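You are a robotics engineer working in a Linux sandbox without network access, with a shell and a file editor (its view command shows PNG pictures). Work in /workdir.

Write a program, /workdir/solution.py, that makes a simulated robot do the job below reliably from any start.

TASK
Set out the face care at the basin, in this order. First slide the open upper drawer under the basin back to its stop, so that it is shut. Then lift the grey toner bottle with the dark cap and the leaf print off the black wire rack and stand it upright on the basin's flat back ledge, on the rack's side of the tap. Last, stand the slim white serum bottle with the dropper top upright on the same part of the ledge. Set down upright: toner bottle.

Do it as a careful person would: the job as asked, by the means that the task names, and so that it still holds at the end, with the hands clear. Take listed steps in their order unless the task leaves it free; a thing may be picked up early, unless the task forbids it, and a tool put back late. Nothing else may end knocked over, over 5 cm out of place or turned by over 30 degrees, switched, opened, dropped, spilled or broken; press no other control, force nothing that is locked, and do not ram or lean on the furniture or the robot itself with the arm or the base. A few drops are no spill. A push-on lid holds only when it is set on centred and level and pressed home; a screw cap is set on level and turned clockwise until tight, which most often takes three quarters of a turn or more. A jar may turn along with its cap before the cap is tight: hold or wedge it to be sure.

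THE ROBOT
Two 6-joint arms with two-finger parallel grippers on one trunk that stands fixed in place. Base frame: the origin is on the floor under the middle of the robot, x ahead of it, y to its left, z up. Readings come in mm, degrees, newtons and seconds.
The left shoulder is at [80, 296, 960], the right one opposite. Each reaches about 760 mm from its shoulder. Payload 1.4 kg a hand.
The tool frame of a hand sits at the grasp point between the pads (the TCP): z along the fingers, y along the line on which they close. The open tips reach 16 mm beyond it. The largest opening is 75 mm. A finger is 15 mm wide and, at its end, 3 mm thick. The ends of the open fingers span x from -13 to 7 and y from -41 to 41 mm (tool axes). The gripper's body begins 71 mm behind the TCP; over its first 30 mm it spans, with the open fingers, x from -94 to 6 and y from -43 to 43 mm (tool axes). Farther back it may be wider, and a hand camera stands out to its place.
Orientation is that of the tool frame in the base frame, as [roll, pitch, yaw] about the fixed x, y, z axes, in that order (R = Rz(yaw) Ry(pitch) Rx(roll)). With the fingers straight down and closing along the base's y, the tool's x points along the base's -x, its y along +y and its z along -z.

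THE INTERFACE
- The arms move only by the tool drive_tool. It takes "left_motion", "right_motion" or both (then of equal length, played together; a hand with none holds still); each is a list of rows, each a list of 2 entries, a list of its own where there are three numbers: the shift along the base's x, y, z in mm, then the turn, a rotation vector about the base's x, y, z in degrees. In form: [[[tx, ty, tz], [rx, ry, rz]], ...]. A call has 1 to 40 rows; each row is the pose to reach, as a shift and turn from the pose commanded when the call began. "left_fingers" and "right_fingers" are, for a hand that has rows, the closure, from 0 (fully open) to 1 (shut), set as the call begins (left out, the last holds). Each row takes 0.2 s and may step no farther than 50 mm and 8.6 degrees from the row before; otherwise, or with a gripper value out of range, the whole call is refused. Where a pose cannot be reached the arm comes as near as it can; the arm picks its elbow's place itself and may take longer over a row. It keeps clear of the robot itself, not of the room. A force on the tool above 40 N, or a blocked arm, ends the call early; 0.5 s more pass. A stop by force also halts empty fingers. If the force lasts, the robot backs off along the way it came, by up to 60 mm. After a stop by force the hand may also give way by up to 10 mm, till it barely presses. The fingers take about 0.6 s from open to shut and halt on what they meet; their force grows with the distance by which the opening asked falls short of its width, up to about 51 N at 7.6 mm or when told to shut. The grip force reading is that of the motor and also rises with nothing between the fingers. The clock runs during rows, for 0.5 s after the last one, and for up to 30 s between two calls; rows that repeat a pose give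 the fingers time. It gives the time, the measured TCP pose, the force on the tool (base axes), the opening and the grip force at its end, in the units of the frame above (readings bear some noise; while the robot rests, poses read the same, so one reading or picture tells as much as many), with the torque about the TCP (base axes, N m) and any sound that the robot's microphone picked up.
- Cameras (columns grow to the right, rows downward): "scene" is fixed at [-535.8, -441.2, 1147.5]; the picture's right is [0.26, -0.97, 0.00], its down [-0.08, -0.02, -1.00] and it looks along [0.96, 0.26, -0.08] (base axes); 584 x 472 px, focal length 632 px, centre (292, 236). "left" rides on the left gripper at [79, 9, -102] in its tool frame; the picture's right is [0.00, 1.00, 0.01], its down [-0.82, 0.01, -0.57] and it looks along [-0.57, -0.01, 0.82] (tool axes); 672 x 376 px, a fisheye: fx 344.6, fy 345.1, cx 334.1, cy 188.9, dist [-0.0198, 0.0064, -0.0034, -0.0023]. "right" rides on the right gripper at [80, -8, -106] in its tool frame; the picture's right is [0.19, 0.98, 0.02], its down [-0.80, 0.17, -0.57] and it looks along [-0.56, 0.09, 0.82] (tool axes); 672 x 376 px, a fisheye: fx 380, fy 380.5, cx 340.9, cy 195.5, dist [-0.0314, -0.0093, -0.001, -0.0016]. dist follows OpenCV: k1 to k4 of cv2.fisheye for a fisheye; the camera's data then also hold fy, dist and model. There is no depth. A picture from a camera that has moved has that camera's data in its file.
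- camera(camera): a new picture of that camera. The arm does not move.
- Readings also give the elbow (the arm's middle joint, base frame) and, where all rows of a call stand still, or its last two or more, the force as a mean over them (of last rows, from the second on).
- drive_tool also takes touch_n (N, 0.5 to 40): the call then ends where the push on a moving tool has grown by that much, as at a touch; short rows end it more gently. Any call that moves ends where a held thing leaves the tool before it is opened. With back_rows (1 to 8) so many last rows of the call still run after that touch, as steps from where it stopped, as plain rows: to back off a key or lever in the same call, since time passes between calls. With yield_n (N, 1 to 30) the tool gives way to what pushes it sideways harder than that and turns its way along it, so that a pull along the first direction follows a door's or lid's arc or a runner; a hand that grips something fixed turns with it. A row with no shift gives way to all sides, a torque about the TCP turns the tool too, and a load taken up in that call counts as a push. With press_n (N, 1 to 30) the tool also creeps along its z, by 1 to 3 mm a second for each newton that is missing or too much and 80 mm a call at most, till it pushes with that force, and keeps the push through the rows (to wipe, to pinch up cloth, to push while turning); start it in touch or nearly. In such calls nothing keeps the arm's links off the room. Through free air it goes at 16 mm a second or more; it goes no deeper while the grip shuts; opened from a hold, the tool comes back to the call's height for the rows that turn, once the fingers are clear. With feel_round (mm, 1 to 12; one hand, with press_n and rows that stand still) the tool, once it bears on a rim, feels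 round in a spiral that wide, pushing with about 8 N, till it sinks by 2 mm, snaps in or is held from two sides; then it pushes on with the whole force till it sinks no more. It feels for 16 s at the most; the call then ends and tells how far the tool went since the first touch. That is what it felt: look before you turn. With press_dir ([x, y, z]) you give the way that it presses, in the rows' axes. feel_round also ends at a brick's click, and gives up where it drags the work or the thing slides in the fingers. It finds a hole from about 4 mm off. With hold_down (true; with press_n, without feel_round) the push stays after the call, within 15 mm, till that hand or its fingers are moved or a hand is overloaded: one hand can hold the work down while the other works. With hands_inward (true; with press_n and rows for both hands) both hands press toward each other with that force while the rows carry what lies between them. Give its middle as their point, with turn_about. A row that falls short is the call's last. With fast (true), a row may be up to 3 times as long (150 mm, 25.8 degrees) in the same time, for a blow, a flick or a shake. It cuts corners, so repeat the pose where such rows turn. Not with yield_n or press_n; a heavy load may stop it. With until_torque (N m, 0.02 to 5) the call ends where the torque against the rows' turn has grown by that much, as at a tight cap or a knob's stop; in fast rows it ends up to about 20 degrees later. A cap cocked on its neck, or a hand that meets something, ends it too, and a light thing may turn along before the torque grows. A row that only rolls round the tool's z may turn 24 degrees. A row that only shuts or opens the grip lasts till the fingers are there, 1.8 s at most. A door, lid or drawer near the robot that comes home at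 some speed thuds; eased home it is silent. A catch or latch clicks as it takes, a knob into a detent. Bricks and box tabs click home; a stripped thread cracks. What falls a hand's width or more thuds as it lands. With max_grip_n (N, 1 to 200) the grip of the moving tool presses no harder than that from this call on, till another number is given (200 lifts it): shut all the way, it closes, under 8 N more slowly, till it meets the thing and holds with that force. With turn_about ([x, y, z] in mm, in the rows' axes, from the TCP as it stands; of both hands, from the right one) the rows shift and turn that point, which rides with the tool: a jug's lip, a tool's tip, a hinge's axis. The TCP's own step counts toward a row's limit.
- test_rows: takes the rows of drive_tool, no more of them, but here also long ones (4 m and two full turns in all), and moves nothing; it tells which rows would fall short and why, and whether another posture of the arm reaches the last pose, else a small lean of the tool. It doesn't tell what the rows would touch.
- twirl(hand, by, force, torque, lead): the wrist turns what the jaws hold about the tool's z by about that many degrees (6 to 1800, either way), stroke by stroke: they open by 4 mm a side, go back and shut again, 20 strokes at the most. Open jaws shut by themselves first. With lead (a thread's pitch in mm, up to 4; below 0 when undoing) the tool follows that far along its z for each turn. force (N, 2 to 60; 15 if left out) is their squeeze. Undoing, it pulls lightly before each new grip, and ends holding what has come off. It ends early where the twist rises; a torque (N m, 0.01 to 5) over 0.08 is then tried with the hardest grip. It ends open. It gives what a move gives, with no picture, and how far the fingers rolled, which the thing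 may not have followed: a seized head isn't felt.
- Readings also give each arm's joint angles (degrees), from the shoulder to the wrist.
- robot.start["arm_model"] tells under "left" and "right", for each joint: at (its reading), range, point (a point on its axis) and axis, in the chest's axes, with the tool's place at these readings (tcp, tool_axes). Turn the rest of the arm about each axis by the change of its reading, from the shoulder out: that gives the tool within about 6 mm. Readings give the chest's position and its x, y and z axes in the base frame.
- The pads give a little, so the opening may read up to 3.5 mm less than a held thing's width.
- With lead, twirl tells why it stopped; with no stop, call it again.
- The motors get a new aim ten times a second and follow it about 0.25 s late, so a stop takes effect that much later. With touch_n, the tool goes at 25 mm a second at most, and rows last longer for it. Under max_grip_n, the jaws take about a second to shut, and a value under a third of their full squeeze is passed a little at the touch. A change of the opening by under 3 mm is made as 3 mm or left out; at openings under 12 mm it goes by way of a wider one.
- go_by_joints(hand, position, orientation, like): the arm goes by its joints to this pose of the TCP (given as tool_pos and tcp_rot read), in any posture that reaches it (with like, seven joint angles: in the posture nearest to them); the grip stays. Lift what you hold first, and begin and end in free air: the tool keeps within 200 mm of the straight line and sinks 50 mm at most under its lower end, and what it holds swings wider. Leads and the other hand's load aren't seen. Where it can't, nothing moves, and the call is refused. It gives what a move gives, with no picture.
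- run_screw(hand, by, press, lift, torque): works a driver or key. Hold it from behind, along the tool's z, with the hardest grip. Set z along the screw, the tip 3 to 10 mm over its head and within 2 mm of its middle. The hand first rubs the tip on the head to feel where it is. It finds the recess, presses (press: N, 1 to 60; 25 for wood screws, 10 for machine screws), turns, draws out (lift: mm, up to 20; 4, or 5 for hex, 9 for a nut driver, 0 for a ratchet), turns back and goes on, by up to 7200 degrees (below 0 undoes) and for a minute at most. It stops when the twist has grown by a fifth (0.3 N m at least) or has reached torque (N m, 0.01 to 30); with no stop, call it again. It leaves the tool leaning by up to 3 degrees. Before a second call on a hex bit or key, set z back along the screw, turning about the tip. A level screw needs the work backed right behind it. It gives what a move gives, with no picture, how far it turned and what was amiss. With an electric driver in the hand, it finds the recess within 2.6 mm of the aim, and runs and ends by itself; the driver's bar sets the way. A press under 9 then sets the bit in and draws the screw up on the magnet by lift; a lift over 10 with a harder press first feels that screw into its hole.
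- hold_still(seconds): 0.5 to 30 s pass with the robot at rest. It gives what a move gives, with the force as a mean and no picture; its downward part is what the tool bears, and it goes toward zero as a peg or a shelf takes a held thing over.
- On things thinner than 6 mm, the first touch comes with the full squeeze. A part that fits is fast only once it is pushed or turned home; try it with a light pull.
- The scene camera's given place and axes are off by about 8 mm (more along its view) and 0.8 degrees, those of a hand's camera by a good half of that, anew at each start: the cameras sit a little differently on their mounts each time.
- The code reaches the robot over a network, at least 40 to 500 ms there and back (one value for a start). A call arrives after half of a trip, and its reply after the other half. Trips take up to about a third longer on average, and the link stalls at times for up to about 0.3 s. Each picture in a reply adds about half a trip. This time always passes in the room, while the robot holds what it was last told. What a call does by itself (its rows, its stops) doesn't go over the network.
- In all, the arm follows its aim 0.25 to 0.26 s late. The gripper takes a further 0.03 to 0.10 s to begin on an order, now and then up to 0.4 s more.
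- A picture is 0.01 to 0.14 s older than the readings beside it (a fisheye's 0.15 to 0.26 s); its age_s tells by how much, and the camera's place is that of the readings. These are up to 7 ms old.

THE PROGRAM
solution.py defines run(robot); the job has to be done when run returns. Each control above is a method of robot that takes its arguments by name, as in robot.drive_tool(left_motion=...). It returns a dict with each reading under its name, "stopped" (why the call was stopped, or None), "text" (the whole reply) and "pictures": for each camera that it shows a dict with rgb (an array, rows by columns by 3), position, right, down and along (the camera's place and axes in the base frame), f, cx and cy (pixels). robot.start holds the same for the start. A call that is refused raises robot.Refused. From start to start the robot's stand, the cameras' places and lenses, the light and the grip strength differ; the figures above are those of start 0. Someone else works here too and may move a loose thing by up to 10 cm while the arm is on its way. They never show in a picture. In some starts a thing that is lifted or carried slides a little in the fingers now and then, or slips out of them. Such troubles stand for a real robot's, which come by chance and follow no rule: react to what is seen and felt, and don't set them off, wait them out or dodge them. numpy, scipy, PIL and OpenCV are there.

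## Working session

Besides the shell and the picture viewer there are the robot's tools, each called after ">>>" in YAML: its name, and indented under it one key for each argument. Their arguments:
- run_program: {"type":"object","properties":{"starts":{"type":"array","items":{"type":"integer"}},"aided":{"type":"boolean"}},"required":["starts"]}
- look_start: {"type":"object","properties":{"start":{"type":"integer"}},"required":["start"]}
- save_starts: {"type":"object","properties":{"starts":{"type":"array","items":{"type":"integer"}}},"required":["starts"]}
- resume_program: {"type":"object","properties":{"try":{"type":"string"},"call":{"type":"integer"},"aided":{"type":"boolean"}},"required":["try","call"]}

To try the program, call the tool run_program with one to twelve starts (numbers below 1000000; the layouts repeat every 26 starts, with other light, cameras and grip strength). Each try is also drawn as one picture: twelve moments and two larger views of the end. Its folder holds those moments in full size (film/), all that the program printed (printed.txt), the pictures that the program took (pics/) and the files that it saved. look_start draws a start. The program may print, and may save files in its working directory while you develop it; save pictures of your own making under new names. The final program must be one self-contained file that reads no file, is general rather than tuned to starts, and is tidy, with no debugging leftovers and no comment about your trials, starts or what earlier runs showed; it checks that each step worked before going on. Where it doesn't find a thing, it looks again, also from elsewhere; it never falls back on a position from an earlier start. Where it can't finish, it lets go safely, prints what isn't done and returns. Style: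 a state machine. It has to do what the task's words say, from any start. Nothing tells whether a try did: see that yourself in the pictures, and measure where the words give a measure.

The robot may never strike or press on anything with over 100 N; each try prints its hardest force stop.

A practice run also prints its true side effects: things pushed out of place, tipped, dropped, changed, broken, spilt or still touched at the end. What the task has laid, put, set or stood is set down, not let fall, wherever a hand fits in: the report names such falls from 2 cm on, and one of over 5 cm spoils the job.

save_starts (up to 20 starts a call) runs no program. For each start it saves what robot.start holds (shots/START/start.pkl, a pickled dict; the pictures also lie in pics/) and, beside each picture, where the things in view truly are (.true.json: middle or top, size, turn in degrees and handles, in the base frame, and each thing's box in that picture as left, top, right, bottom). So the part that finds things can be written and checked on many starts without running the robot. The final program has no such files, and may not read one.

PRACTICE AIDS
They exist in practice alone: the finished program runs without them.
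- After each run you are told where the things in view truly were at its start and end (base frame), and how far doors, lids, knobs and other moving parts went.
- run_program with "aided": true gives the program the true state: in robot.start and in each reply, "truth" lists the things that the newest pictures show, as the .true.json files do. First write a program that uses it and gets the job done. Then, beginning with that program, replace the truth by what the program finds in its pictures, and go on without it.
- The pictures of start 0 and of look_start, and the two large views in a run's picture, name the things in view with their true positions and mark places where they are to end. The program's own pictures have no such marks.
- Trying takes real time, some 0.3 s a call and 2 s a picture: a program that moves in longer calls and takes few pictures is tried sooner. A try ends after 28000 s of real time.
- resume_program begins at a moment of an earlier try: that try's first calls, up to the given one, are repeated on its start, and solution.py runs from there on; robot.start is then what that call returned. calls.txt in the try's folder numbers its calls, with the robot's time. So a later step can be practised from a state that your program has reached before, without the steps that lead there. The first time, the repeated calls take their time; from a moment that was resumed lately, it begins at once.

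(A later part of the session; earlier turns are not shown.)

View /workdir/runs/002_start1/pics/000_scene.png

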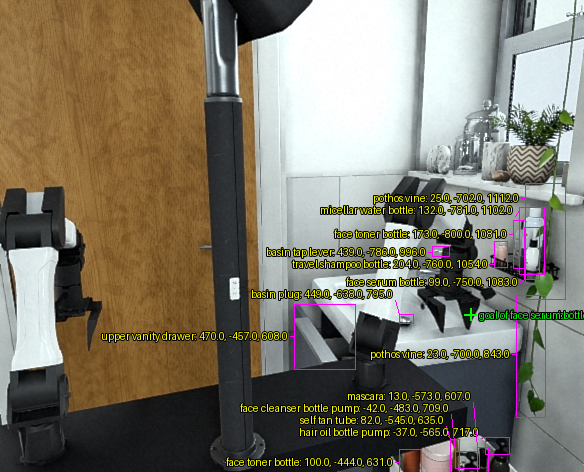

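```bash
cd /workdir; mkdir -p dev; cat > dev/common.py <<'E'
import pickle, json, numpy as np, glob, os
np.set_printoptions(precision=1,suppress=True,linewidth=200)
def load(s):
    d=pickle.load(open(f'/workdir/shots/{s}/start.pkl','rb'))
    t=json.load(open(f'/workdir/shots/{s}/pics/000_scene.true.json'))['things']
    return d,t
def get(t,name,zmin=-1e9,zmax=1e9):
    for x in t:
        if x['name']==name:
            c=x.get('centre',x.get('top'))
            if zmin<c[2]<zmax: return x
def starts():
    return sorted(int(os.path.basename(p)) for p in glob.glob('/workdir/shots/*'))
E
cat > dev/tab.py <<'E'
from common import *
for s in starts():
    d,t=load(s)
    L=get(t,'basin ledge'); dr=get(t,'upper vanity drawer')
    sc=d['pictures']['scene']
    print(s,'ledge',L['top'],L['size'],L['yaw'],'dr',dr['now'],dr['handles'],'L',d['left_tool_pos'],'R',d['right_tool_pos'],'cam',np.array(sc['position']),np.round(sc['along'],2).tolist(),sc['f'],sc['rgb'].shape)
print()
for s in starts():
    d,t=load(s)
    L=get(t,'basin ledge'); o=np.array(L['top']); a=np.radians(L['yaw'])
    R=np.array([[np.cos(a),-np.sin(a),0],[np.sin(a),np.cos(a),0],[0,0,1]])
    f=lambda p:R.T@(np.array(p)-o)
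    print(s,'robot',f([0,0,0]),-L['yaw'],'cam',f(d['pictures']['scene']['position']))
    for x in sorted(t,key=lambda x:x['name']):
        c=x.get('centre',x.get('top'))
        if s<2 or (c[2]>1000 and 'bottle' in x['name']):
            print('    ',x['name'],f(c),x.get('size'),(x['yaw']-L['yaw'])%360 if 'yaw' in x else '', [f(h) for h in x.get('handles',[])],x.get('now',''))
E
cd dev; python3 tab.py; python3 -V; python3 -c "import cv2,scipy,numpy;print(cv2.__version__,scipy.__version__,numpy.__version__)"; python3 -c "import matplotlib"; python3 -c "import torch"; which gcc g++
```

```text
0 ledge [573.0, -417.0, 847.0] [160.0, 90.0] -139.0 dr 80.0 [[362.0, 14.0, 754.0]] L [298.3, 243.8, 771.8] R [393.9, -299.2, 884.9] cam [-535.8 -441.2 1147.5] [0.96, 0.26, -0.08] 632.5 (472, 584, 3)
1 ledge [262.0, -767.0, 856.0] [160.0, 90.0] 174.0 dr 80.0 [[434.0, -319.0, 763.0]] L [393.9, 297.6, 888.2] R [188.4, -626.8, 882.6] cam [-672.4  109.2 1351.9] [0.92, -0.33, -0.22] 444.8 (472, 584, 3)
2 ledge [695.0, -430.0, 847.0] [160.0, 90.0] -142.0 dr 80.0 [[505.0, 11.0, 754.0]] L [304.8, 301.8, 891.3] R [396.3, -297.2, 883.9] cam [ 385.2  -87.4 1977.2] [0.12, -0.18, -0.98] 383.2 (472, 584, 3)
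3 ledge [744.0, -272.0, 854.0] [160.0, 90.0] -135.0 dr 80.0 [[504.0, 143.0, 761.0]] L [398.9, 301.7, 884.8] R [396.0, -302.9, 884.0] cam [ 320.5  -83.3 1920.6] [0.26, -0.05, -0.96] 466.2 (472, 584, 3)
4 ledge [727.0, -203.0, 845.0] [160.0, 90.0] -138.0 dr 80.0 [[507.0, 224.0, 752.0]] L [396.8, 297.6, 885.8] R [306.7, -297.9, 884.4] cam [  72.   799.5 1157.2] [0.47, -0.87, -0.15] 600.7 (472, 584, 3)
5 ledge [560.0, -488.0, 844.0] [160.0, 90.0] -141.0 dr 80.0 [[364.0, -50.0, 751.0]] L [299.8, 244.4, 1034.3] R [398.0, -303.2, 884.6] cam [-531.3 -444.1 1258.9] [0.95, 0.26, -0.18] 536.6 (472, 584, 3)
6 ledge [707.0, -357.0, 847.0] [160.0, 90.0] -138.0 dr 80.0 [[494.0, 73.0, 754.0]] L [397.9, 300.1, 885.5] R [399.0, -300.0, 886.4] cam [ 350.5 -121.3 1927.4] [0.2, -0.06, -0.98] 454.5 (472, 584, 3)
7 ledge [397.0, -710.0, 854.0] [160.0, 90.0] -177.0 dr 80.0 [[497.0, -241.0, 761.0]] L [396.5, 302.1, 885.1] R [396.9, -297.5, 884.0] cam [ 456.9  -58.8 2040.7] [-0.11, -0.37, -0.92] 447.3 (472, 584, 3)
8 ledge [762.0, -346.0, 846.0] [160.0, 90.0] -132.0 dr 80.0 [[500.0, 56.0, 753.0]] L [306.5, 299.2, 885.4] R [397.9, -301.3, 884.8] cam [-569.4 -763.4 1482. ] [0.82, 0.49, -0.3] 648.4 (472, 584, 3)
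9 ledge [806.0, -264.0, 843.0] [160.0, 90.0] -134.0 dr 80.0 [[556.0, 146.0, 750.0]] L [396.4, 303.2, 886.0] R [397.2, -300.2, 885.4] cam [ 239.4  176.2 2212.3] [0.26, -0.25, -0.93] 527.8 (472, 584, 3)
10 ledge [682.0, -242.0, 850.0] [160.0, 90.0] -133.0 dr 80.0 [[427.0, 165.0, 758.0]] L [398.1, 299.4, 886.0] R [396.8, -300.3, 885.3] cam [ 288.4  -11.3 1924.4] [0.23, -0.07, -0.97] 421.4 (472, 584, 3)
11 ledge [631.0, -263.0, 843.0] [160.0, 90.0] -133.0 dr 80.0 [[374.0, 142.0, 750.0]] L [398.5, 296.6, 885.0] R [305.4, -302.1, 884.3] cam [-366.4 -529.6 1297.4] [0.85, 0.46, -0.26] 577.3 (472, 584, 3)
12 ledge [636.0, -409.0, 855.0] [160.0, 90.0] -139.0 dr 80.0 [[429.0, 24.0, 762.0]] L [387.5, 222.1, 886.9] R [397.7, -303.0, 884.8] cam [-446.4 -475.8 1188.5] [0.93, 0.35, -0.11] 559.2 (472, 584, 3)
13 ledge [706.0, -274.0, 853.0] [160.0, 90.0] -129.0 dr 80.0 [[421.0, 113.0, 760.0]] L [306.4, 300.1, 884.7] R [395.6, -301.3, 884.3] cam [ 311.3   29.2 1928.6] [0.18, -0.19, -0.96] 354.8 (472, 584, 3)
14 ledge [738.0, -460.0, 856.0] [160.0, 90.0] -138.0 dr 80.0 [[523.0, -31.0, 763.0]] L [306.5, 300.2, 885.2] R [397.0, -298.7, 884.2] cam [-360.3 -659.7 1304.6] [0.85, 0.47, -0.24] 509.3 (472, 584, 3)
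15 ledge [569.0, -304.0, 859.0] [160.0, 90.0] -128.0 dr 80.0 [[282.0, 82.0, 766.0]] L [388.2, 224.0, 884.9] R [305.3, -300.4, 884.1] cam [ 266.3   70.6 1956.3] [0.13, -0.22, -0.97] 361.9 (472, 584, 3)
16 ledge [679.0, -154.0, 842.0] [160.0, 90.0] -133.0 dr 80.0 [[424.0, 253.0, 749.0]] L [396.6, 303.6, 884.7] R [305.1, -302.5, 884.0] cam [-779.8 1670.2 1750.2] [0.54, -0.78, -0.32] 648.4 (472, 584, 3)
17 ledge [776.0, -313.0, 852.0] [160.0, 90.0] -131.0 dr 80.0 [[505.0, 83.0, 759.0]] L [396.7, 297.7, 885.1] R [393.7, -297.6, 883.9] cam [-232.6 -637.7 1253.1] [0.8, 0.56, -0.21] 569.6 (472, 584, 3)
18 ledge [717.0, -347.0, 845.0] [160.0, 90.0] -137.0 dr 80.0 [[495.0, 79.0, 752.0]] L [397.8, 297.1, 885.7] R [397.6, -301.0, 884.6] cam [-931.5 -795.5 1615.7] [0.86, 0.4, -0.31] 648.4 (472, 584, 3)
19 ledge [803.0, -262.0, 853.0] [160.0, 90.0] -131.0 dr 80.0 [[536.0, 137.0, 760.0]] L [398.7, 297.7, 884.8] R [396.2, -299.6, 883.9] cam [  58.   713.9 1132.2] [0.48, -0.85, -0.21] 648.4 (472, 584, 3)
20 ledge [582.0, -412.0, 858.0] [160.0, 90.0] -141.0 dr 80.0 [[389.0, 27.0, 765.0]] L [300.1, 246.6, 885.2] R [397.3, -301.9, 884.4] cam [-511.8 -429.5 1227.9] [0.95, 0.27, -0.14] 554.7 (472, 584, 3)
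21 ledge [703.0, -203.0, 848.0] [160.0, 90.0] -134.0 dr 80.0 [[454.0, 207.0, 756.0]] L [399.6, 301.5, 885.8] R [396.7, -303.2, 885.3] cam [  94.9  200.  2210. ] [0.34, -0.23, -0.91] 602.9 (472, 584, 3)
22 ledge [589.0, -315.0, 853.0] [160.0, 90.0] -137.0 dr 80.0 [[368.0, 111.0, 760.0]] L [307.0, 300.6, 886.1] R [306.2, -300.7, 884.5] cam [-439.8 -448.7 1333.5] [0.88, 0.37, -0.29] 582.8 (472, 584, 3)
23 ledge [640.0, -407.0, 850.0] [160.0, 90.0] -131.0 dr 80.0 [[371.0, -10.0, 757.0]] L [308.4, 298.5, 1148.1] R [397.9, -303.3, 884.2] cam [-470.6 -499.7 1119.1] [0.93, 0.36, -0.06] 514.8 (472, 584, 3)
24 ledge [581.0, -327.0, 846.0] [160.0, 90.0] -138.0 dr 80.0 [[367.0, 102.0, 753.0]] L [304.1, 298.0, 886.2] R [397.9, -301.0, 884.7] cam [-441.9 -424.3 1346.5] [0.89, 0.34, -0.31] 584.9 (472, 584, 3)
25 ledge [636.0, -394.0, 844.0] [160.0, 90.0] -131.0 dr 80.0 [[366.0, 4.0, 751.0]] L [299.6, 241.8, 1034.1] R [393.8, -300.8, 883.8] cam [-428.1 -562.8 1243.5] [0.89, 0.42, -0.15] 526.6 (472, 584, 3)
26 ledge [573.0, -417.0, 847.0] [160.0, 90.0] -139.0 dr 80.0 [[362.0, 14.0, 754.0]] L [306.7, 298.3, 1034.0] R [393.6, -303.2, 884.7] cam [-543.4 -386.6 1143.6] [0.98, 0.2, -0.08] 613.1 (472, 584, 3)
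27 ledge [262.0, -767.0, 856.0] [160.0, 90.0] 174.0 dr 80.0 [[434.0, -319.0, 763.0]] L [393.6, 297.6, 888.4] R [188.1, -627.0, 882.5] cam [-1035.7   169.2  1364.1] [0.88, -0.45, -0.18] 648.4 (472, 584, 3)
52 ledge [573.0, -417.0, 847.0] [160.0, 90.0] -139.0 dr 80.0 [[362.0, 14.0, 754.0]] L [307.3, 298.6, 1034.3] R [393.8, -299.3, 884.8] cam [-517.3 -460.8 1161.6] [0.96, 0.28, -0.09] 623.5 (472, 584, 3)
53 ledge [262.0, -767.0, 856.0] [160.0, 90.0] 174.0 dr 80.0 [[434.0, -319.0, 763.0]] L [394.3, 298.9, 888.4] R [188.2, -626.9, 882.5] cam [ 657.5 -401.1 2022.7] [-0.4, 0.04, -0.91] 411.7 (472, 584, 3)

0 robot [ 158.9 -690.6 -847. ] 139.0 cam [ 852.7 -709.2  300.5]
     basin ledge [0. 0. 0.] [160.0, 90.0] 0.0 [] 
     basin mixer collar [-175.2    1.2  112. ] None  [array([-175.2,    1.2,  112. ])] 90.0
     basin plug [-172.5 -148.2  -62. ] None  [] -0.0
     basin tap lever [-178.6    0.3  139. ] None  [array([-219.4,  -14.6,  133. ])] -0.0
     face serum bottle [174.2   2.3 226. ] [25.0, 25.0, 125.0] 347.0 [] 
     face toner bottle [ 85.   41.4 224. ] [41.0, 41.0, 119.0] 340.0 [] 
     face toner bottle [ 195.  -304.6 -226. ] [51.0, 51.0, 150.0] 330.0 [] 
     hair mask jar [ 262.8 -281.5 -243. ] [69.0, 69.0, 117.0] 330.0 [] 
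     hair oil bottle pump [ 318.8 -169.8 -140. ] None  [] -0.0
     mascara [ 267.5 -166.3 -247. ] [18.0, 18.0, 107.0] 0.0 [] 
     micellar water bottle [130.6  28.3 249. ] [43.0, 43.0, 170.0] 340.0 [] 
     pothos vine [243.9 -41.1 -13. ] None  [] 0.0
     pothos vine [242.4 -39.8 255. ] None  [] 0.0
     self tan tube [ 202.6 -201.3 -222. ] [65.0, 40.0, 157.0] 335.0 [] 
     travel shampoo bottle [ 61.2  -2.8 198. ] [30.0, 30.0, 68.0] 10.0 [] 
     upper vanity drawer [-174.  -329.7 -248. ] None  [array([-123.5, -463.7,  -93. ])] 80.0
1 robot [ 340.7 -735.4 -856. ] -174.0 cam [1020.9 -773.7  495.9]
     basin ledge [0. 0. 0.] [160.0, 90.0] 0.0 [] 
     basin mixer collar [-175.1    1.7  112. ] None  [array([-175.1,    1.7,  112. ])] 90.0
     basin plug [-172.5 -147.8  -61. ] None  [] -0.0
     basin tap lever [-178.     0.4  140. ] None  [array([-219.7,  -14. ,  133. ])] -0.0
     face cleanser bottle pump [ 332.  -250.7 -147. ] None  [] -0.0
     face serum bottle [163.9   0.1 227. ] [27.0, 27.0, 125.0] 330.0 [] 
     face toner bottle [ 85.1  42.1 225. ] [39.0, 39.0, 121.0] 340.0 [] 
     face toner bottle [ 194.9 -304.3 -225. ] [57.0, 57.0, 152.0] 330.0 [] 
     hair oil bottle pump [ 318.5 -169.6 -139. ] None  [] -0.0
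     mascara [ 267.9 -166.9 -249. ] [20.0, 20.0, 104.0] 0.0 [] 
     micellar water bottle [127.8  27.5 246. ] [44.0, 44.0, 162.0] 356.0 [] 
     pothos vine [244.7 -41.7 -13. ] None  [] 0.0
     pothos vine [242.5 -39.9 256. ] None  [] 0.0
     self tan tube [ 202.2 -202.  -221. ] [60.0, 37.0, 159.0] 335.0 [] 
     travel shampoo bottle [ 58.4  -0.9 198. ] [29.0, 29.0, 65.0] 316.0 [] 
     upper vanity drawer [-174.5 -330.  -248. ] None  [array([-124.2, -463.5,  -93. ])] 80.0
2 robot [ 282.9 -766.7 -847. ] 142.0 cam [  33.2 -460.7 1130.2]
     face serum bottle [167.1   2.7 228. ] [27.0, 27.0, 126.0] 332.0 [] 
     face toner bottle [ 85.3  42.5 224. ] [41.0, 41.0, 118.0] 340.0 [] 
     travel shampoo bottle [ 55.9  -3.1 198. ] [29.0, 29.0, 66.0] 322.0 [] 
3 robot [ 333.8 -718.4 -854. ] 135.0 cam [ 166.  -432.9 1066.6]
     face serum bottle [165.5   1.4 224. ] [25.0, 25.0, 120.0] 337.0 [] 
     face toner bottle [ 84.9  41.  222. ] [40.0, 40.0, 118.0] 340.0 [] 
4 robot [ 404.4 -637.3 -845. ] 138.0 cam [ -184.  -1183.3   312.2]
     face serum bottle [169.8   1.8 224. ] [26.0, 26.0, 118.0] 349.0 [] 
     face toner bottle [ 85.   40.6 224. ] [40.0, 40.0, 119.0] 340.0 [] 
5 robot [ 128.1 -731.7 -844. ] 141.0 cam [ 820.5 -720.9  414.9]
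     face serum bottle [162.6  -4.2 225. ] [27.0, 27.0, 122.0] 328.0 [] 
     face toner bottle [ 85.2  41.7 222. ] [40.0, 40.0, 117.0] 340.0 [] 
     travel shampoo bottle [ 56.5  -3.3 197. ] [29.0, 29.0, 67.0] 346.0 [] 
6 robot [ 286.5 -738.4 -847. ] 138.0 cam [ 107.2 -413.7 1080.4]
     face serum bottle [170.  -1. 227.] [25.0, 25.0, 125.0] 340.0 [] 
     face toner bottle [ 84.3  39.8 225. ] [40.0, 40.0, 122.0] 340.0 [] 
     travel shampoo bottle [ 58.9  -3.3 198. ] [30.0, 30.0, 68.0] 6.0 [] 
7 robot [ 359.3 -729.8 -854. ] 177.0 cam [ -93.9 -647.2 1186.7]
     face serum bottle [172.3   1.  223. ] [26.0, 26.0, 119.0] 358.0 [] 
     face toner bottle [ 84.2  40.6 222. ] [41.0, 41.0, 116.0] 340.0 [] 
     travel shampoo bottle [ 57.8  -5.  198. ] [30.0, 30.0, 68.0] 7.0 [] 
8 robot [ 252.7 -797.8 -846. ] 132.0 cam [1201.1 -710.1  636. ]
     face serum bottle [165.3   6.2 224. ] [25.0, 25.0, 120.0] 330.0 [] 
     face toner bottle [ 85.7  40.8 224. ] [42.0, 42.0, 120.0] 341.0 [] 
9 robot [ 370.  -763.2 -843. ] 134.0 cam [  76.9 -713.4 1369.3]
     face serum bottle [163.3  -3.6 223. ] [26.0, 26.0, 118.0] 342.0 [] 
     face toner bottle [ 84.9  41.7 225. ] [40.0, 40.0, 122.0] 340.0 [] 
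10 robot [ 288.1 -663.8 -850. ] 133.0 cam [  99.7 -445.2 1074.4]
     face serum bottle [172.2   8.8 225. ] [25.0, 25.0, 121.0] 347.0 [] 
     face toner bottle [ 83.5  41.  225. ] [40.0, 40.0, 121.0] 340.0 [] 
     micellar water bottle [124.4  17.6 248. ] [44.0, 44.0, 166.0] 11.0 [] 
     travel shampoo bottle [ 63.5  -5.  199. ] [30.0, 30.0, 68.0] 312.0 [] 
11 robot [ 238.  -640.8 -843. ] 133.0 cam [ 875.2 -547.6  454.4]
     face serum bottle [172.1   6.  224. ] [27.0, 27.0, 119.0] 352.0 [] 
     face toner bottle [ 85.   42.3 221. ] [41.0, 41.0, 114.0] 340.0 [] 
     travel shampoo bottle [ 59.4  -2.1 198. ] [30.0, 30.0, 67.0] 333.0 [] 
12 robot [ 211.7 -725.9 -855. ] 139.0 cam [ 860.7 -659.7  333.5]
     face serum bottle [164.2   3.  224. ] [26.0, 26.0, 119.0] 328.0 [] 
     face toner bottle [ 86.5  40.1 222. ] [41.0, 41.0, 114.0] 340.0 [] 
     travel shampoo bottle [ 59.5  -0.1 197. ] [28.0, 28.0, 64.0] 316.0 [] 
13 robot [ 231.4 -721.1 -853. ] 129.0 cam [  12.8 -497.5 1075.6]
     face serum bottle [168.2   3.7 224. ] [27.0, 27.0, 119.0] 334.0 [] 
     face toner bottle [ 86.1  41.4 224. ] [41.0, 41.0, 118.0] 341.0 [] 
     travel shampoo bottle [ 60.4   0.  197. ] [29.0, 29.0, 65.0] 305.0 [] 
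14 robot [ 240.6 -835.7 -856. ] 138.0 cam [ 949.8 -586.5  448.6]
     face serum bottle [170.1  -3.8 224. ] [27.0, 27.0, 120.0] 329.0 [] 
     face toner bottle [ 83.6  40.5 223. ] [41.0, 41.0, 117.0] 342.0 [] 
15 robot [ 110.8 -635.5 -859. ] 128.0 cam [-108.8 -469.2 1097.3]
     face serum bottle [169.8  13.4 228. ] [26.0, 26.0, 126.0] 325.0 [] 
     face toner bottle [ 85.6  41.5 224. ] [40.0, 40.0, 118.0] 340.0 [] 
     micellar water bottle [127.4  22.1 249. ] [44.0, 44.0, 169.0] 341.0 [] 
     travel shampoo bottle [ 59.5  -3.  197. ] [29.0, 29.0, 65.0] 19.0 [] 
16 robot [ 350.4 -601.6 -842. ] 133.0 cam [ -339.2 -2311.    908.2]
     face serum bottle [170.1   9.6 227. ] [27.0, 27.0, 126.0] 343.0 [] 
     face toner bottle [ 84.9  40.9 222. ] [40.0, 40.0, 116.0] 340.0 [] 
17 robot [ 272.9 -791.  -852. ] 131.0 cam [ 906.8 -548.2  401.1]
     face serum bottle [162.9  -1.5 224. ] [26.0, 26.0, 120.0] 352.0 [] 
     face toner bottle [ 85.8  41.5 222. ] [39.0, 39.0, 116.0] 338.0 [] 
18 robot [ 287.7 -742.8 -845. ] 137.0 cam [1511.5 -796.3  770.7]
     face serum bottle [162.6   2.8 227. ] [27.0, 27.0, 125.0] 342.0 [] 
     face toner bottle [ 85.6  40.5 226. ] [41.0, 41.0, 123.0] 340.0 [] 
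     travel shampoo bottle [ 59.5  -2.2 197. ] [28.0, 28.0, 64.0] 331.0 [] 
19 robot [ 329.1 -777.9 -853. ] 131.0 cam [ -247.8 -1202.5   279.2]
     face serum bottle [162.    5.7 225. ] [26.0, 26.0, 120.0] 341.0 [] 
     face toner bottle [ 87.2  41.4 225. ] [41.0, 41.0, 118.0] 340.0 [] 
20 robot [ 193.  -686.4 -858. ] 141.0 cam [ 861.1 -674.8  369.9]
     face serum bottle [170.8  12.3 223. ] [26.0, 26.0, 118.0] 350.0 [] 
     face toner bottle [ 85.2  41.7 226. ] [39.0, 39.0, 123.0] 340.0 [] 
     micellar water bottle [127.6  24.1 247. ] [42.0, 42.0, 166.0] 326.0 [] 
     travel shampoo bottle [ 62.1  -2.7 197. ] [29.0, 29.0, 66.0] 355.0 [] 
21 robot [ 342.3 -646.7 -848. ] 134.0 cam [ 132.5 -717.4 1362. ]
     face serum bottle [164.9   6.3 225. ] [27.0, 27.0, 119.0] 345.0 [] 
     face toner bottle [ 86.3  43.  226. ] [39.0, 39.0, 121.0] 340.0 [] 
     micellar water bottle [130.8  35.9 252. ] [43.0, 43.0, 173.0] 342.0 [] 
     travel shampoo bottle [ 66.5   0.3 197. ] [28.0, 28.0, 64.0] 314.0 [] 
22 robot [ 215.9 -632.1 -853. ] 137.0 cam [ 843.6 -603.9  480.5]
     face serum bottle [163.  -7. 228.] [25.0, 25.0, 127.0] 353.0 [] 
     face toner bottle [ 84.9  39.8 225. ] [39.0, 39.0, 121.0] 340.0 [] 
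     travel shampoo bottle [ 61.   -3.5 198. ] [30.0, 30.0, 68.0] 2.0 [] 
23 robot [ 112.7 -750.  -850. ] 131.0 cam [ 798.6 -777.4  269.1]
     face serum bottle [171.6   0.8 228. ] [27.0, 27.0, 127.0] 345.0 [] 
     face toner bottle [ 84.4  41.6 222. ] [41.0, 41.0, 115.0] 340.0 [] 
     travel shampoo bottle [ 55.7  -4.6 198. ] [30.0, 30.0, 67.0] 333.0 [] 
24 robot [ 213.  -631.8 -846. ] 138.0 cam [ 825.3 -612.1  500.5]
     face serum bottle [164.3   0.1 228. ] [27.0, 27.0, 127.0] 340.0 [] 
     face toner bottle [ 83.5  41.9 222. ] [39.0, 39.0, 114.0] 335.0 [] 
     micellar water bottle [130.2  28.1 247. ] [43.0, 43.0, 164.0] 340.0 [] 
     travel shampoo bottle [ 64.   -5.1 198. ] [29.0, 29.0, 67.0] 290.0 [] 
25 robot [ 119.9 -738.5 -844. ] 131.0 cam [ 825.5 -692.3  399.5]
     face serum bottle [164.7   4.1 224. ] [27.0, 27.0, 119.0] 332.0 [] 
     face toner bottle [ 85.8  41.5 224. ] [39.0, 39.0, 120.0] 340.0 [] 
     travel shampoo bottle [ 61.5  -2.2 197. ] [28.0, 28.0, 65.0] 297.0 [] 
26 robot [ 158.9 -690.6 -847. ] 139.0 cam [ 822.6 -755.4  296.6]
     face serum bottle [174.2   2.3 226. ] [25.0, 25.0, 125.0] 347.0 [] 
     face toner bottle [ 85.   41.4 224. ] [41.0, 41.0, 119.0] 340.0 [] 
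     micellar water bottle [130.6  28.3 249. ] [43.0, 43.0, 170.0] 340.0 [] 
     travel shampoo bottle [ 61.2  -2.8 198. ] [30.0, 30.0, 68.0] 10.0 [] 
27 robot [ 340.7 -735.4 -856. ] -174.0 cam [1388.5 -795.4  508.1]
     face serum bottle [163.9   0.1 227. ] [27.0, 27.0, 125.0] 330.0 [] 
     face toner bottle [ 85.1  42.1 225. ] [39.0, 39.0, 121.0] 340.0 [] 
     micellar water bottle [127.8  27.5 246. ] [44.0, 44.0, 162.0] 356.0 [] 
     travel shampoo bottle [ 58.4  -0.9 198. ] [29.0, 29.0, 65.0] 316.0 [] 
52 robot [ 158.9 -690.6 -847. ] 139.0 cam [ 851.6 -682.2  314.6]
     face serum bottle [174.2   2.3 226. ] [25.0, 25.0, 125.0] 347.0 [] 
     face toner bottle [ 85.   41.4 224. ] [41.0, 41.0, 119.0] 340.0 [] 
     micellar water bottle [130.6  28.3 249. ] [43.0, 43.0, 170.0] 340.0 [] 
     travel shampoo bottle [ 61.2  -2.8 198. ] [30.0, 30.0, 68.0] 10.0 [] 
53 robot [ 340.7 -735.4 -856. ] -174.0 cam [-355.1 -405.2 1166.7]
     face serum bottle [163.9   0.1 227. ] [27.0, 27.0, 125.0] 330.0 [] 
     face toner bottle [ 85.1  42.1 225. ] [39.0, 39.0, 121.0] 340.0 [] 
     micellar water bottle [127.8  27.5 246. ] [44.0, 44.0, 162.0] 356.0 [] 
     travel shampoo bottle [ 58.4  -0.9 198. ] [29.0, 29.0, 65.0] 316.0 [] 
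Python 3.13.15
4.12.0 1.16.1 2.3.5Traceback (most recent call last):
  File "<string>", line 1, in <module>
    import matplotlib
ModuleNotFoundError: No module named 'matplotlib'
Traceback (most recent call last):
  File "<string>", line 1, in <module>
    import torch
ModuleNotFoundError: No module named 'torch'
which: no gcc in (/usr/local/sbin:/usr/local/bin:/usr/sbin:/usr/bin:/sbin:/bin)
which: no g++ in (/usr/local/sbin:/usr/local/bin:/usr/sbin:/usr/bin:/sbin:/bin)
```

```bash
cd /workdir/dev; cat > mont.py <<'E'
from common import *
import cv2
def mont(ims,cols,fn,labels=None):
    h=max(i.shape[0] for i in ims); w=max(i.shape[1] for i in ims)
    rows=(len(ims)+cols-1)//cols
    M=np.zeros((rows*h,cols*w,3),np.uint8)
    for k,i in enumerate(ims):
        if i.ndim==2: i=np.dstack([i]*3)
        M[k//cols*h:k//cols*h+i.shape[0],k%cols*w:k%cols*w+i.shape[1]]=i
        if labels: cv2.putText(M,str(labels[k]),(k%cols*w+5,k//cols*h+18),0,0.6,(255,255,0),2)
    cv2.imwrite(fn,M[:,:,::-1])
if __name__=='__main__':
    S=list(range(12))
    mont([load(s)[0]['pictures']['scene']['rgb'] for s in S],4,'/tmp/a.png',S)
    S=list(range(12,24))
    mont([load(s)[0]['pictures']['scene']['rgb'] for s in S],4,'/tmp/b.png',S)
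    S=list(range(15))
    mont([load(s)[0]['pictures']['right']['rgb'] for s in S],3,'/tmp/c.png',S)
    mont([load(s)[0]['pictures']['left']['rgb'] for s in S],3,'/tmp/d.png',S)
E
python3 mont.py
```

```text
(no output)
```

View /tmp/a.png

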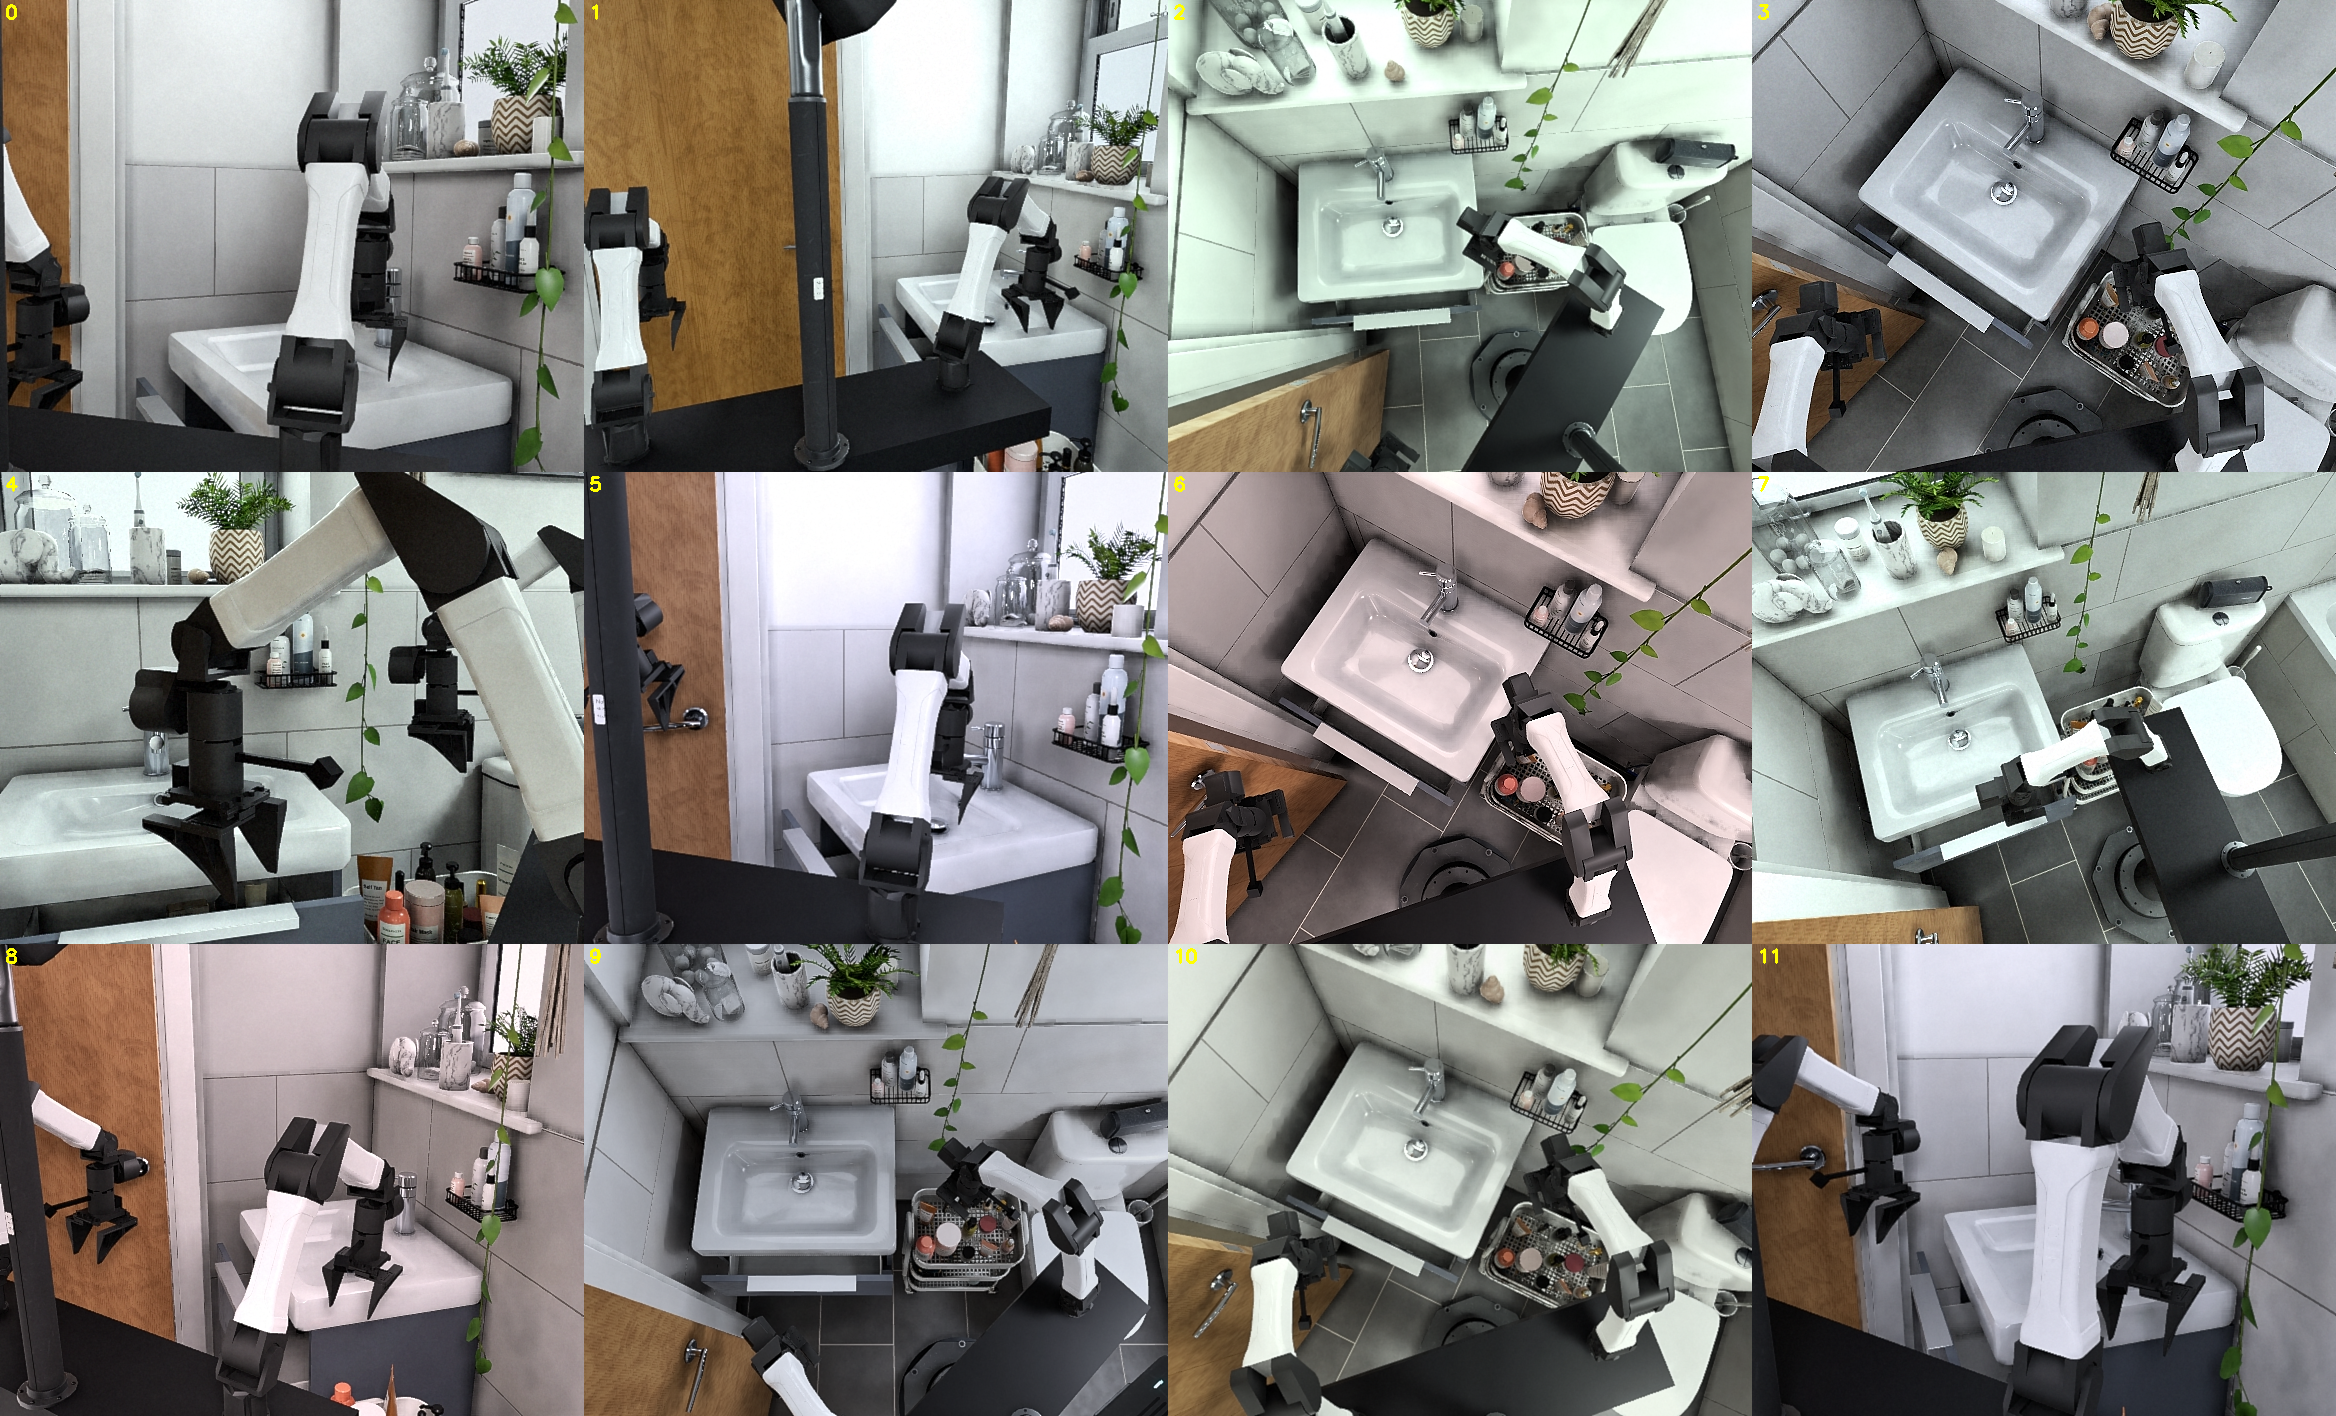

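View /tmp/c.png

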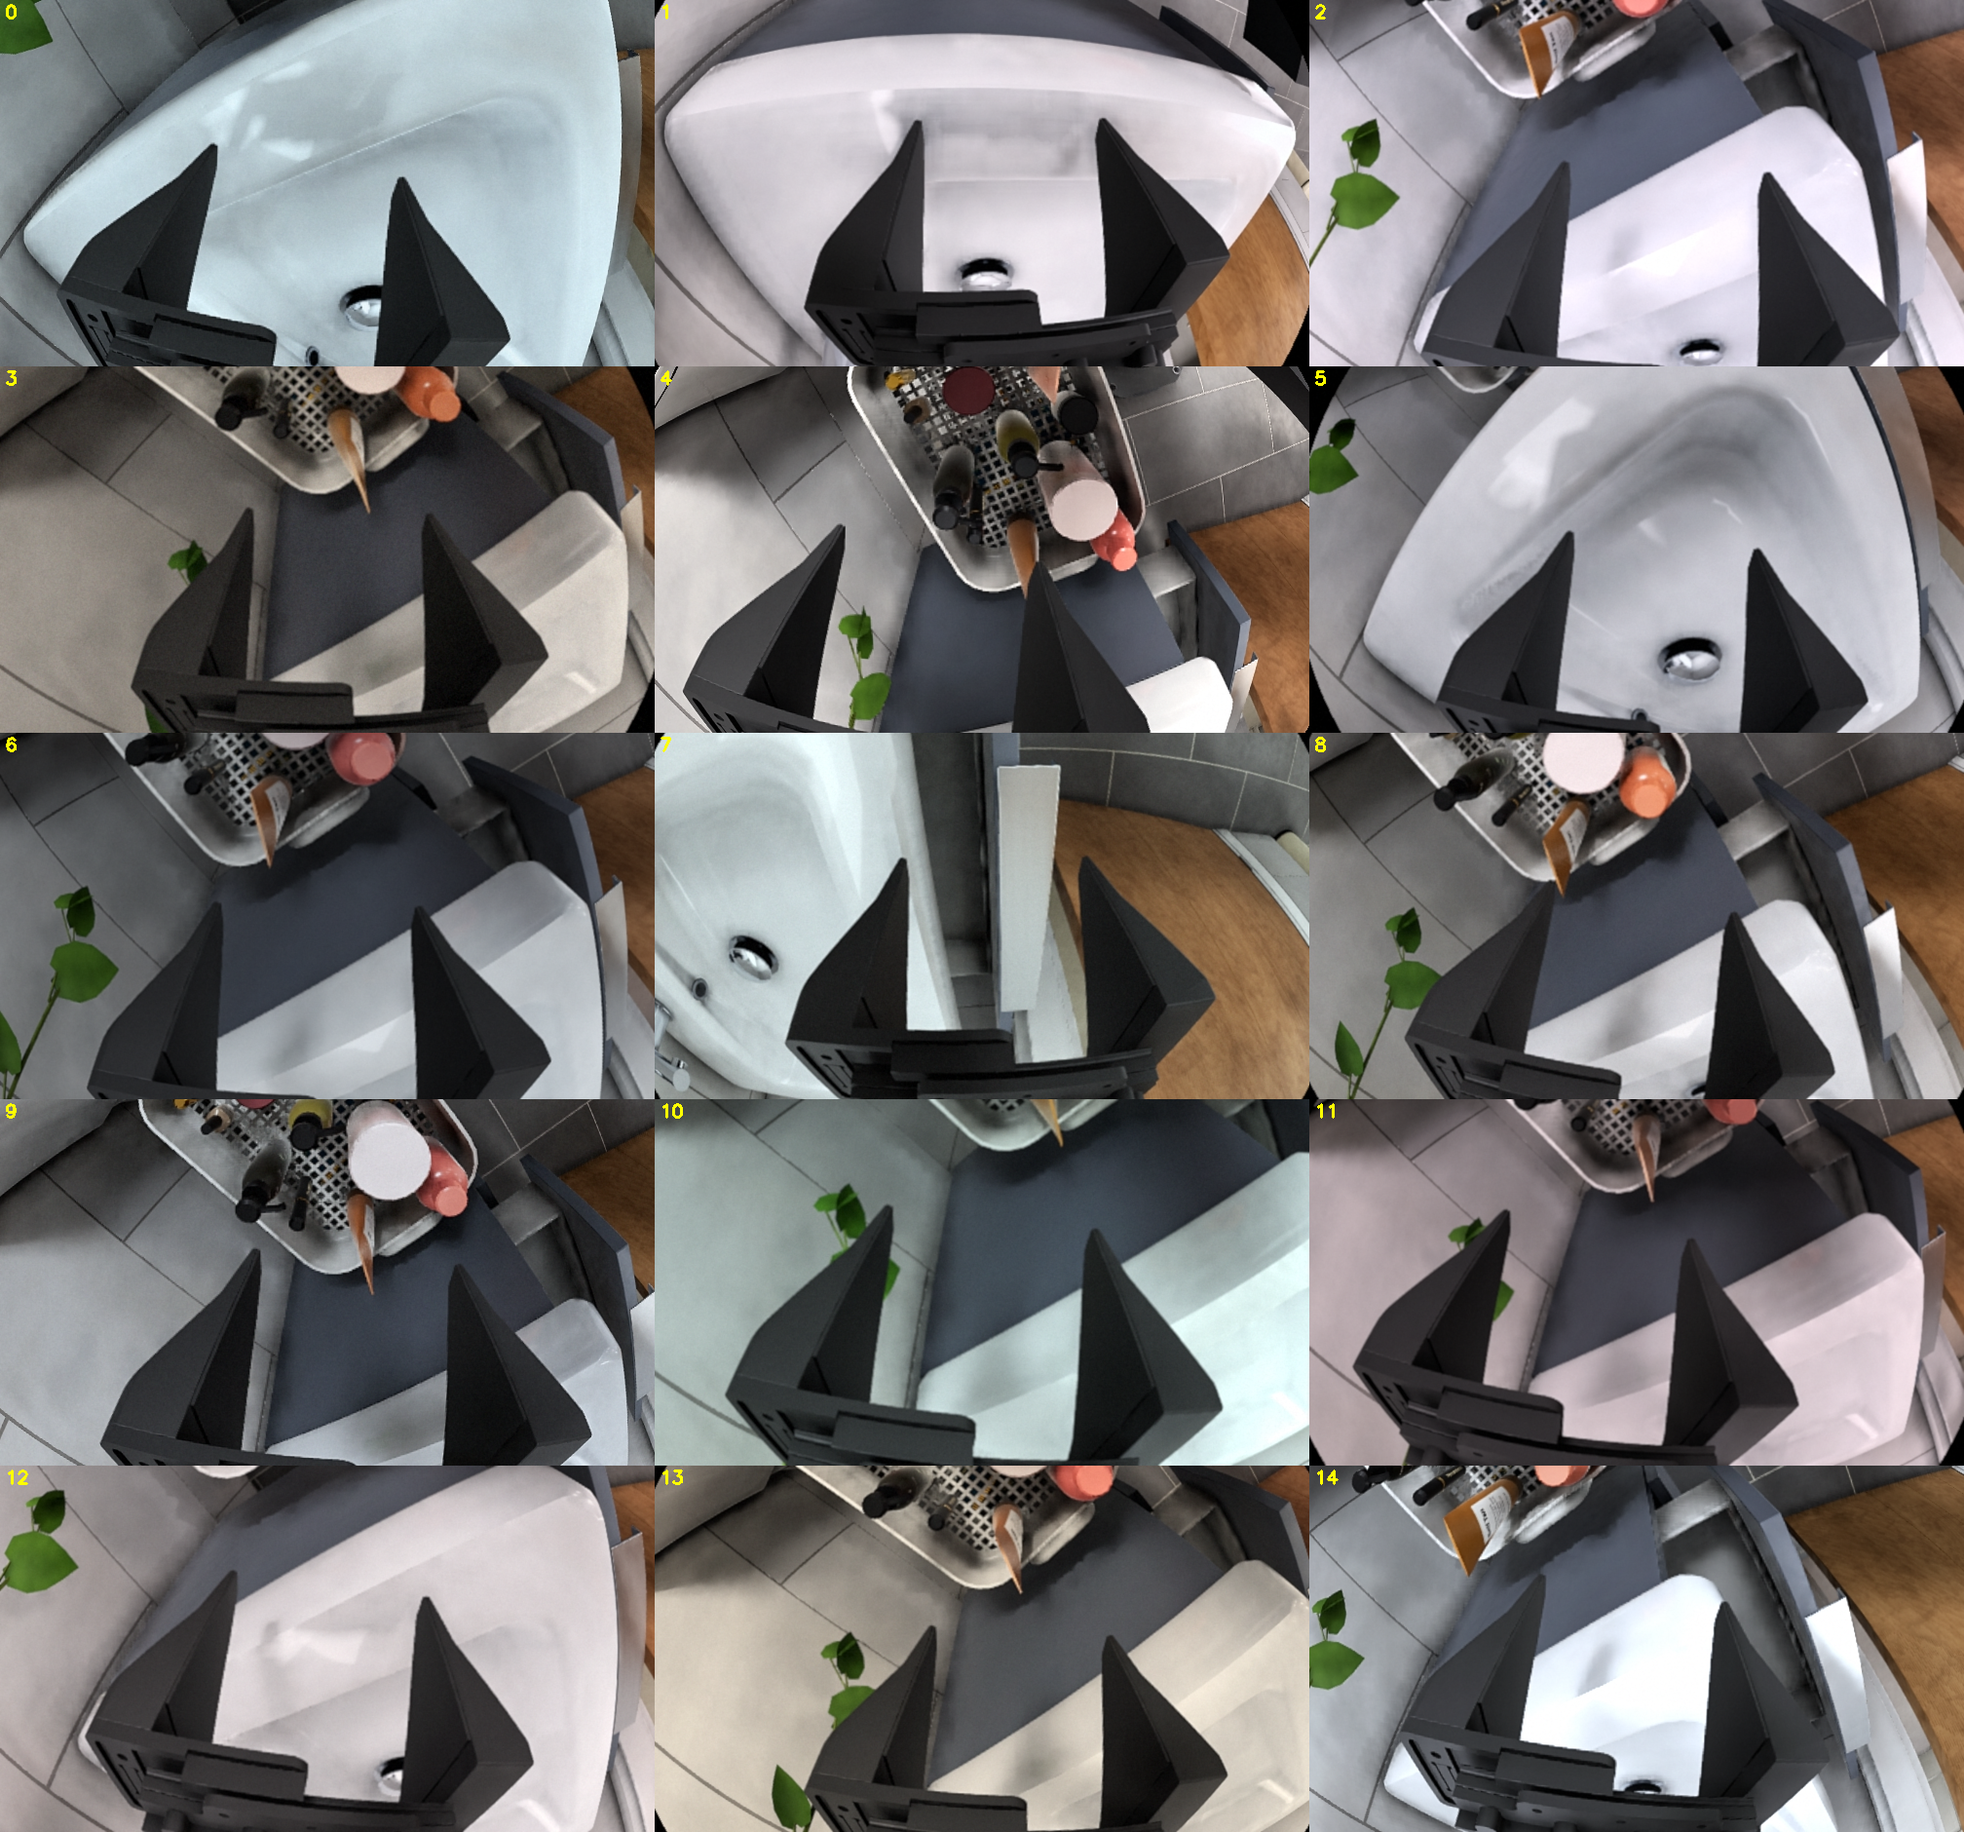

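```bash
cd /workdir/dev; cat >> common.py <<'E'
import cv2
from scipy.spatial.transform import Rotation as Rot
def Rz(a):
    a=np.radians(a); return np.array([[np.cos(a),-np.sin(a),0],[np.sin(a),np.cos(a),0],[0,0,1]])
def T(R,p):
    M=np.eye(4); M[:3,:3]=R; M[:3,3]=p; return M
def room_of(t):
    """room->base from truth; yaw refined with far points"""
    L=get(t,'basin ledge'); o=np.array(L['top'])
    dr=get(t,'upper vanity drawer')
    yaw=L['yaw']
    if dr is not None:
        h=np.array(dr['handles'][0])-o
        yaw=np.degrees(np.arctan2(h[1],h[0])-np.arctan2(-383.5-dr['now'],-124.0))
    return T(Rz(yaw),o)
def cam_T(p):
    R=np.array([p['right'],p['down'],p['along']]).T
    u,_,v=np.linalg.svd(R); return T(u@v,p['position'])
def proj(p,Tc,X):
    Xc=(X-Tc[:3,3])@Tc[:3,:3]
    if 'dist' in p:
        r=np.hypot(Xc[...,0],Xc[...,1])+1e-9; th=np.arctan2(r,Xc[...,2]); k=p['dist']; t2=np.minimum(th,1.35)**2
        td=th*(1+t2*(k[0]+t2*(k[1]+t2*(k[2]+t2*k[3]))))
        return np.stack([p['cx']+p['f']*td*Xc[...,0]/r,p['cy']+p['fy']*td*Xc[...,1]/r],-1)
    z=np.maximum(Xc[...,2],1e-3)
    return np.stack([p['cx']+p['f']*Xc[...,0]/z,p['cy']+p['f']*Xc[...,1]/z],-1)
def rect(p,Tc,X):
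    uv=proj(p,Tc,X).astype(np.float32)
    return cv2.remap(p['rgb'],uv[...,0],uv[...,1],cv2.INTER_CUBIC)
def grid(im,x0,y0,sx,sy,step=50):
    im=im.copy(); h,w=im.shape[:2]
    for x in range(-2000,2000,step):
        u=int(round((x-x0)*sx))
        if 0<=u<w:
            cv2.line(im,(u,0),(u,8),(255,0,0)); im[::8,u]=(255,0,0)
            cv2.putText(im,str(x),(u-12,20),0,0.35,(255,0,0))
        v=int(round((x-y0)*sy))
        if 0<=v<h:
            im[v,::8]=(255,0,0); cv2.putText(im,str(x),(2,v-2),0,0.35,(255,0,0))
    return im
E
cat > rect1.py <<'E'
from common import *
from mont import mont
ims=[];ims2=[]
for s in [2,3,7,9]:
    d,t=load(s); p=d['pictures']['scene']; Tc=np.linalg.inv(room_of(t))@cam_T(p)
    xs,ys=np.meshgrid(np.arange(-550,300,1.0),np.arange(150,-550,-1.0))
    ims.append(grid(rect(p,Tc,np.dstack([xs,ys,0*xs])),-550,150,1,-1))
mont(ims,2,'/tmp/a.png')
for s in [0,4,7,19]:
    d,t=load(s); p=d['pictures']['scene']; Tc=np.linalg.inv(room_of(t))@cam_T(p)
    xs,zs=np.meshgrid(np.arange(-550,400,1.0),np.arange(500,-200,-1.0))
    ims2.append(grid(rect(p,Tc,np.dstack([xs,0*xs+65,zs])),-550,500,1,-1))
mont(ims2,2,'/tmp/b.png')
E
python3 rect1.py
```

```text
(no output)
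```

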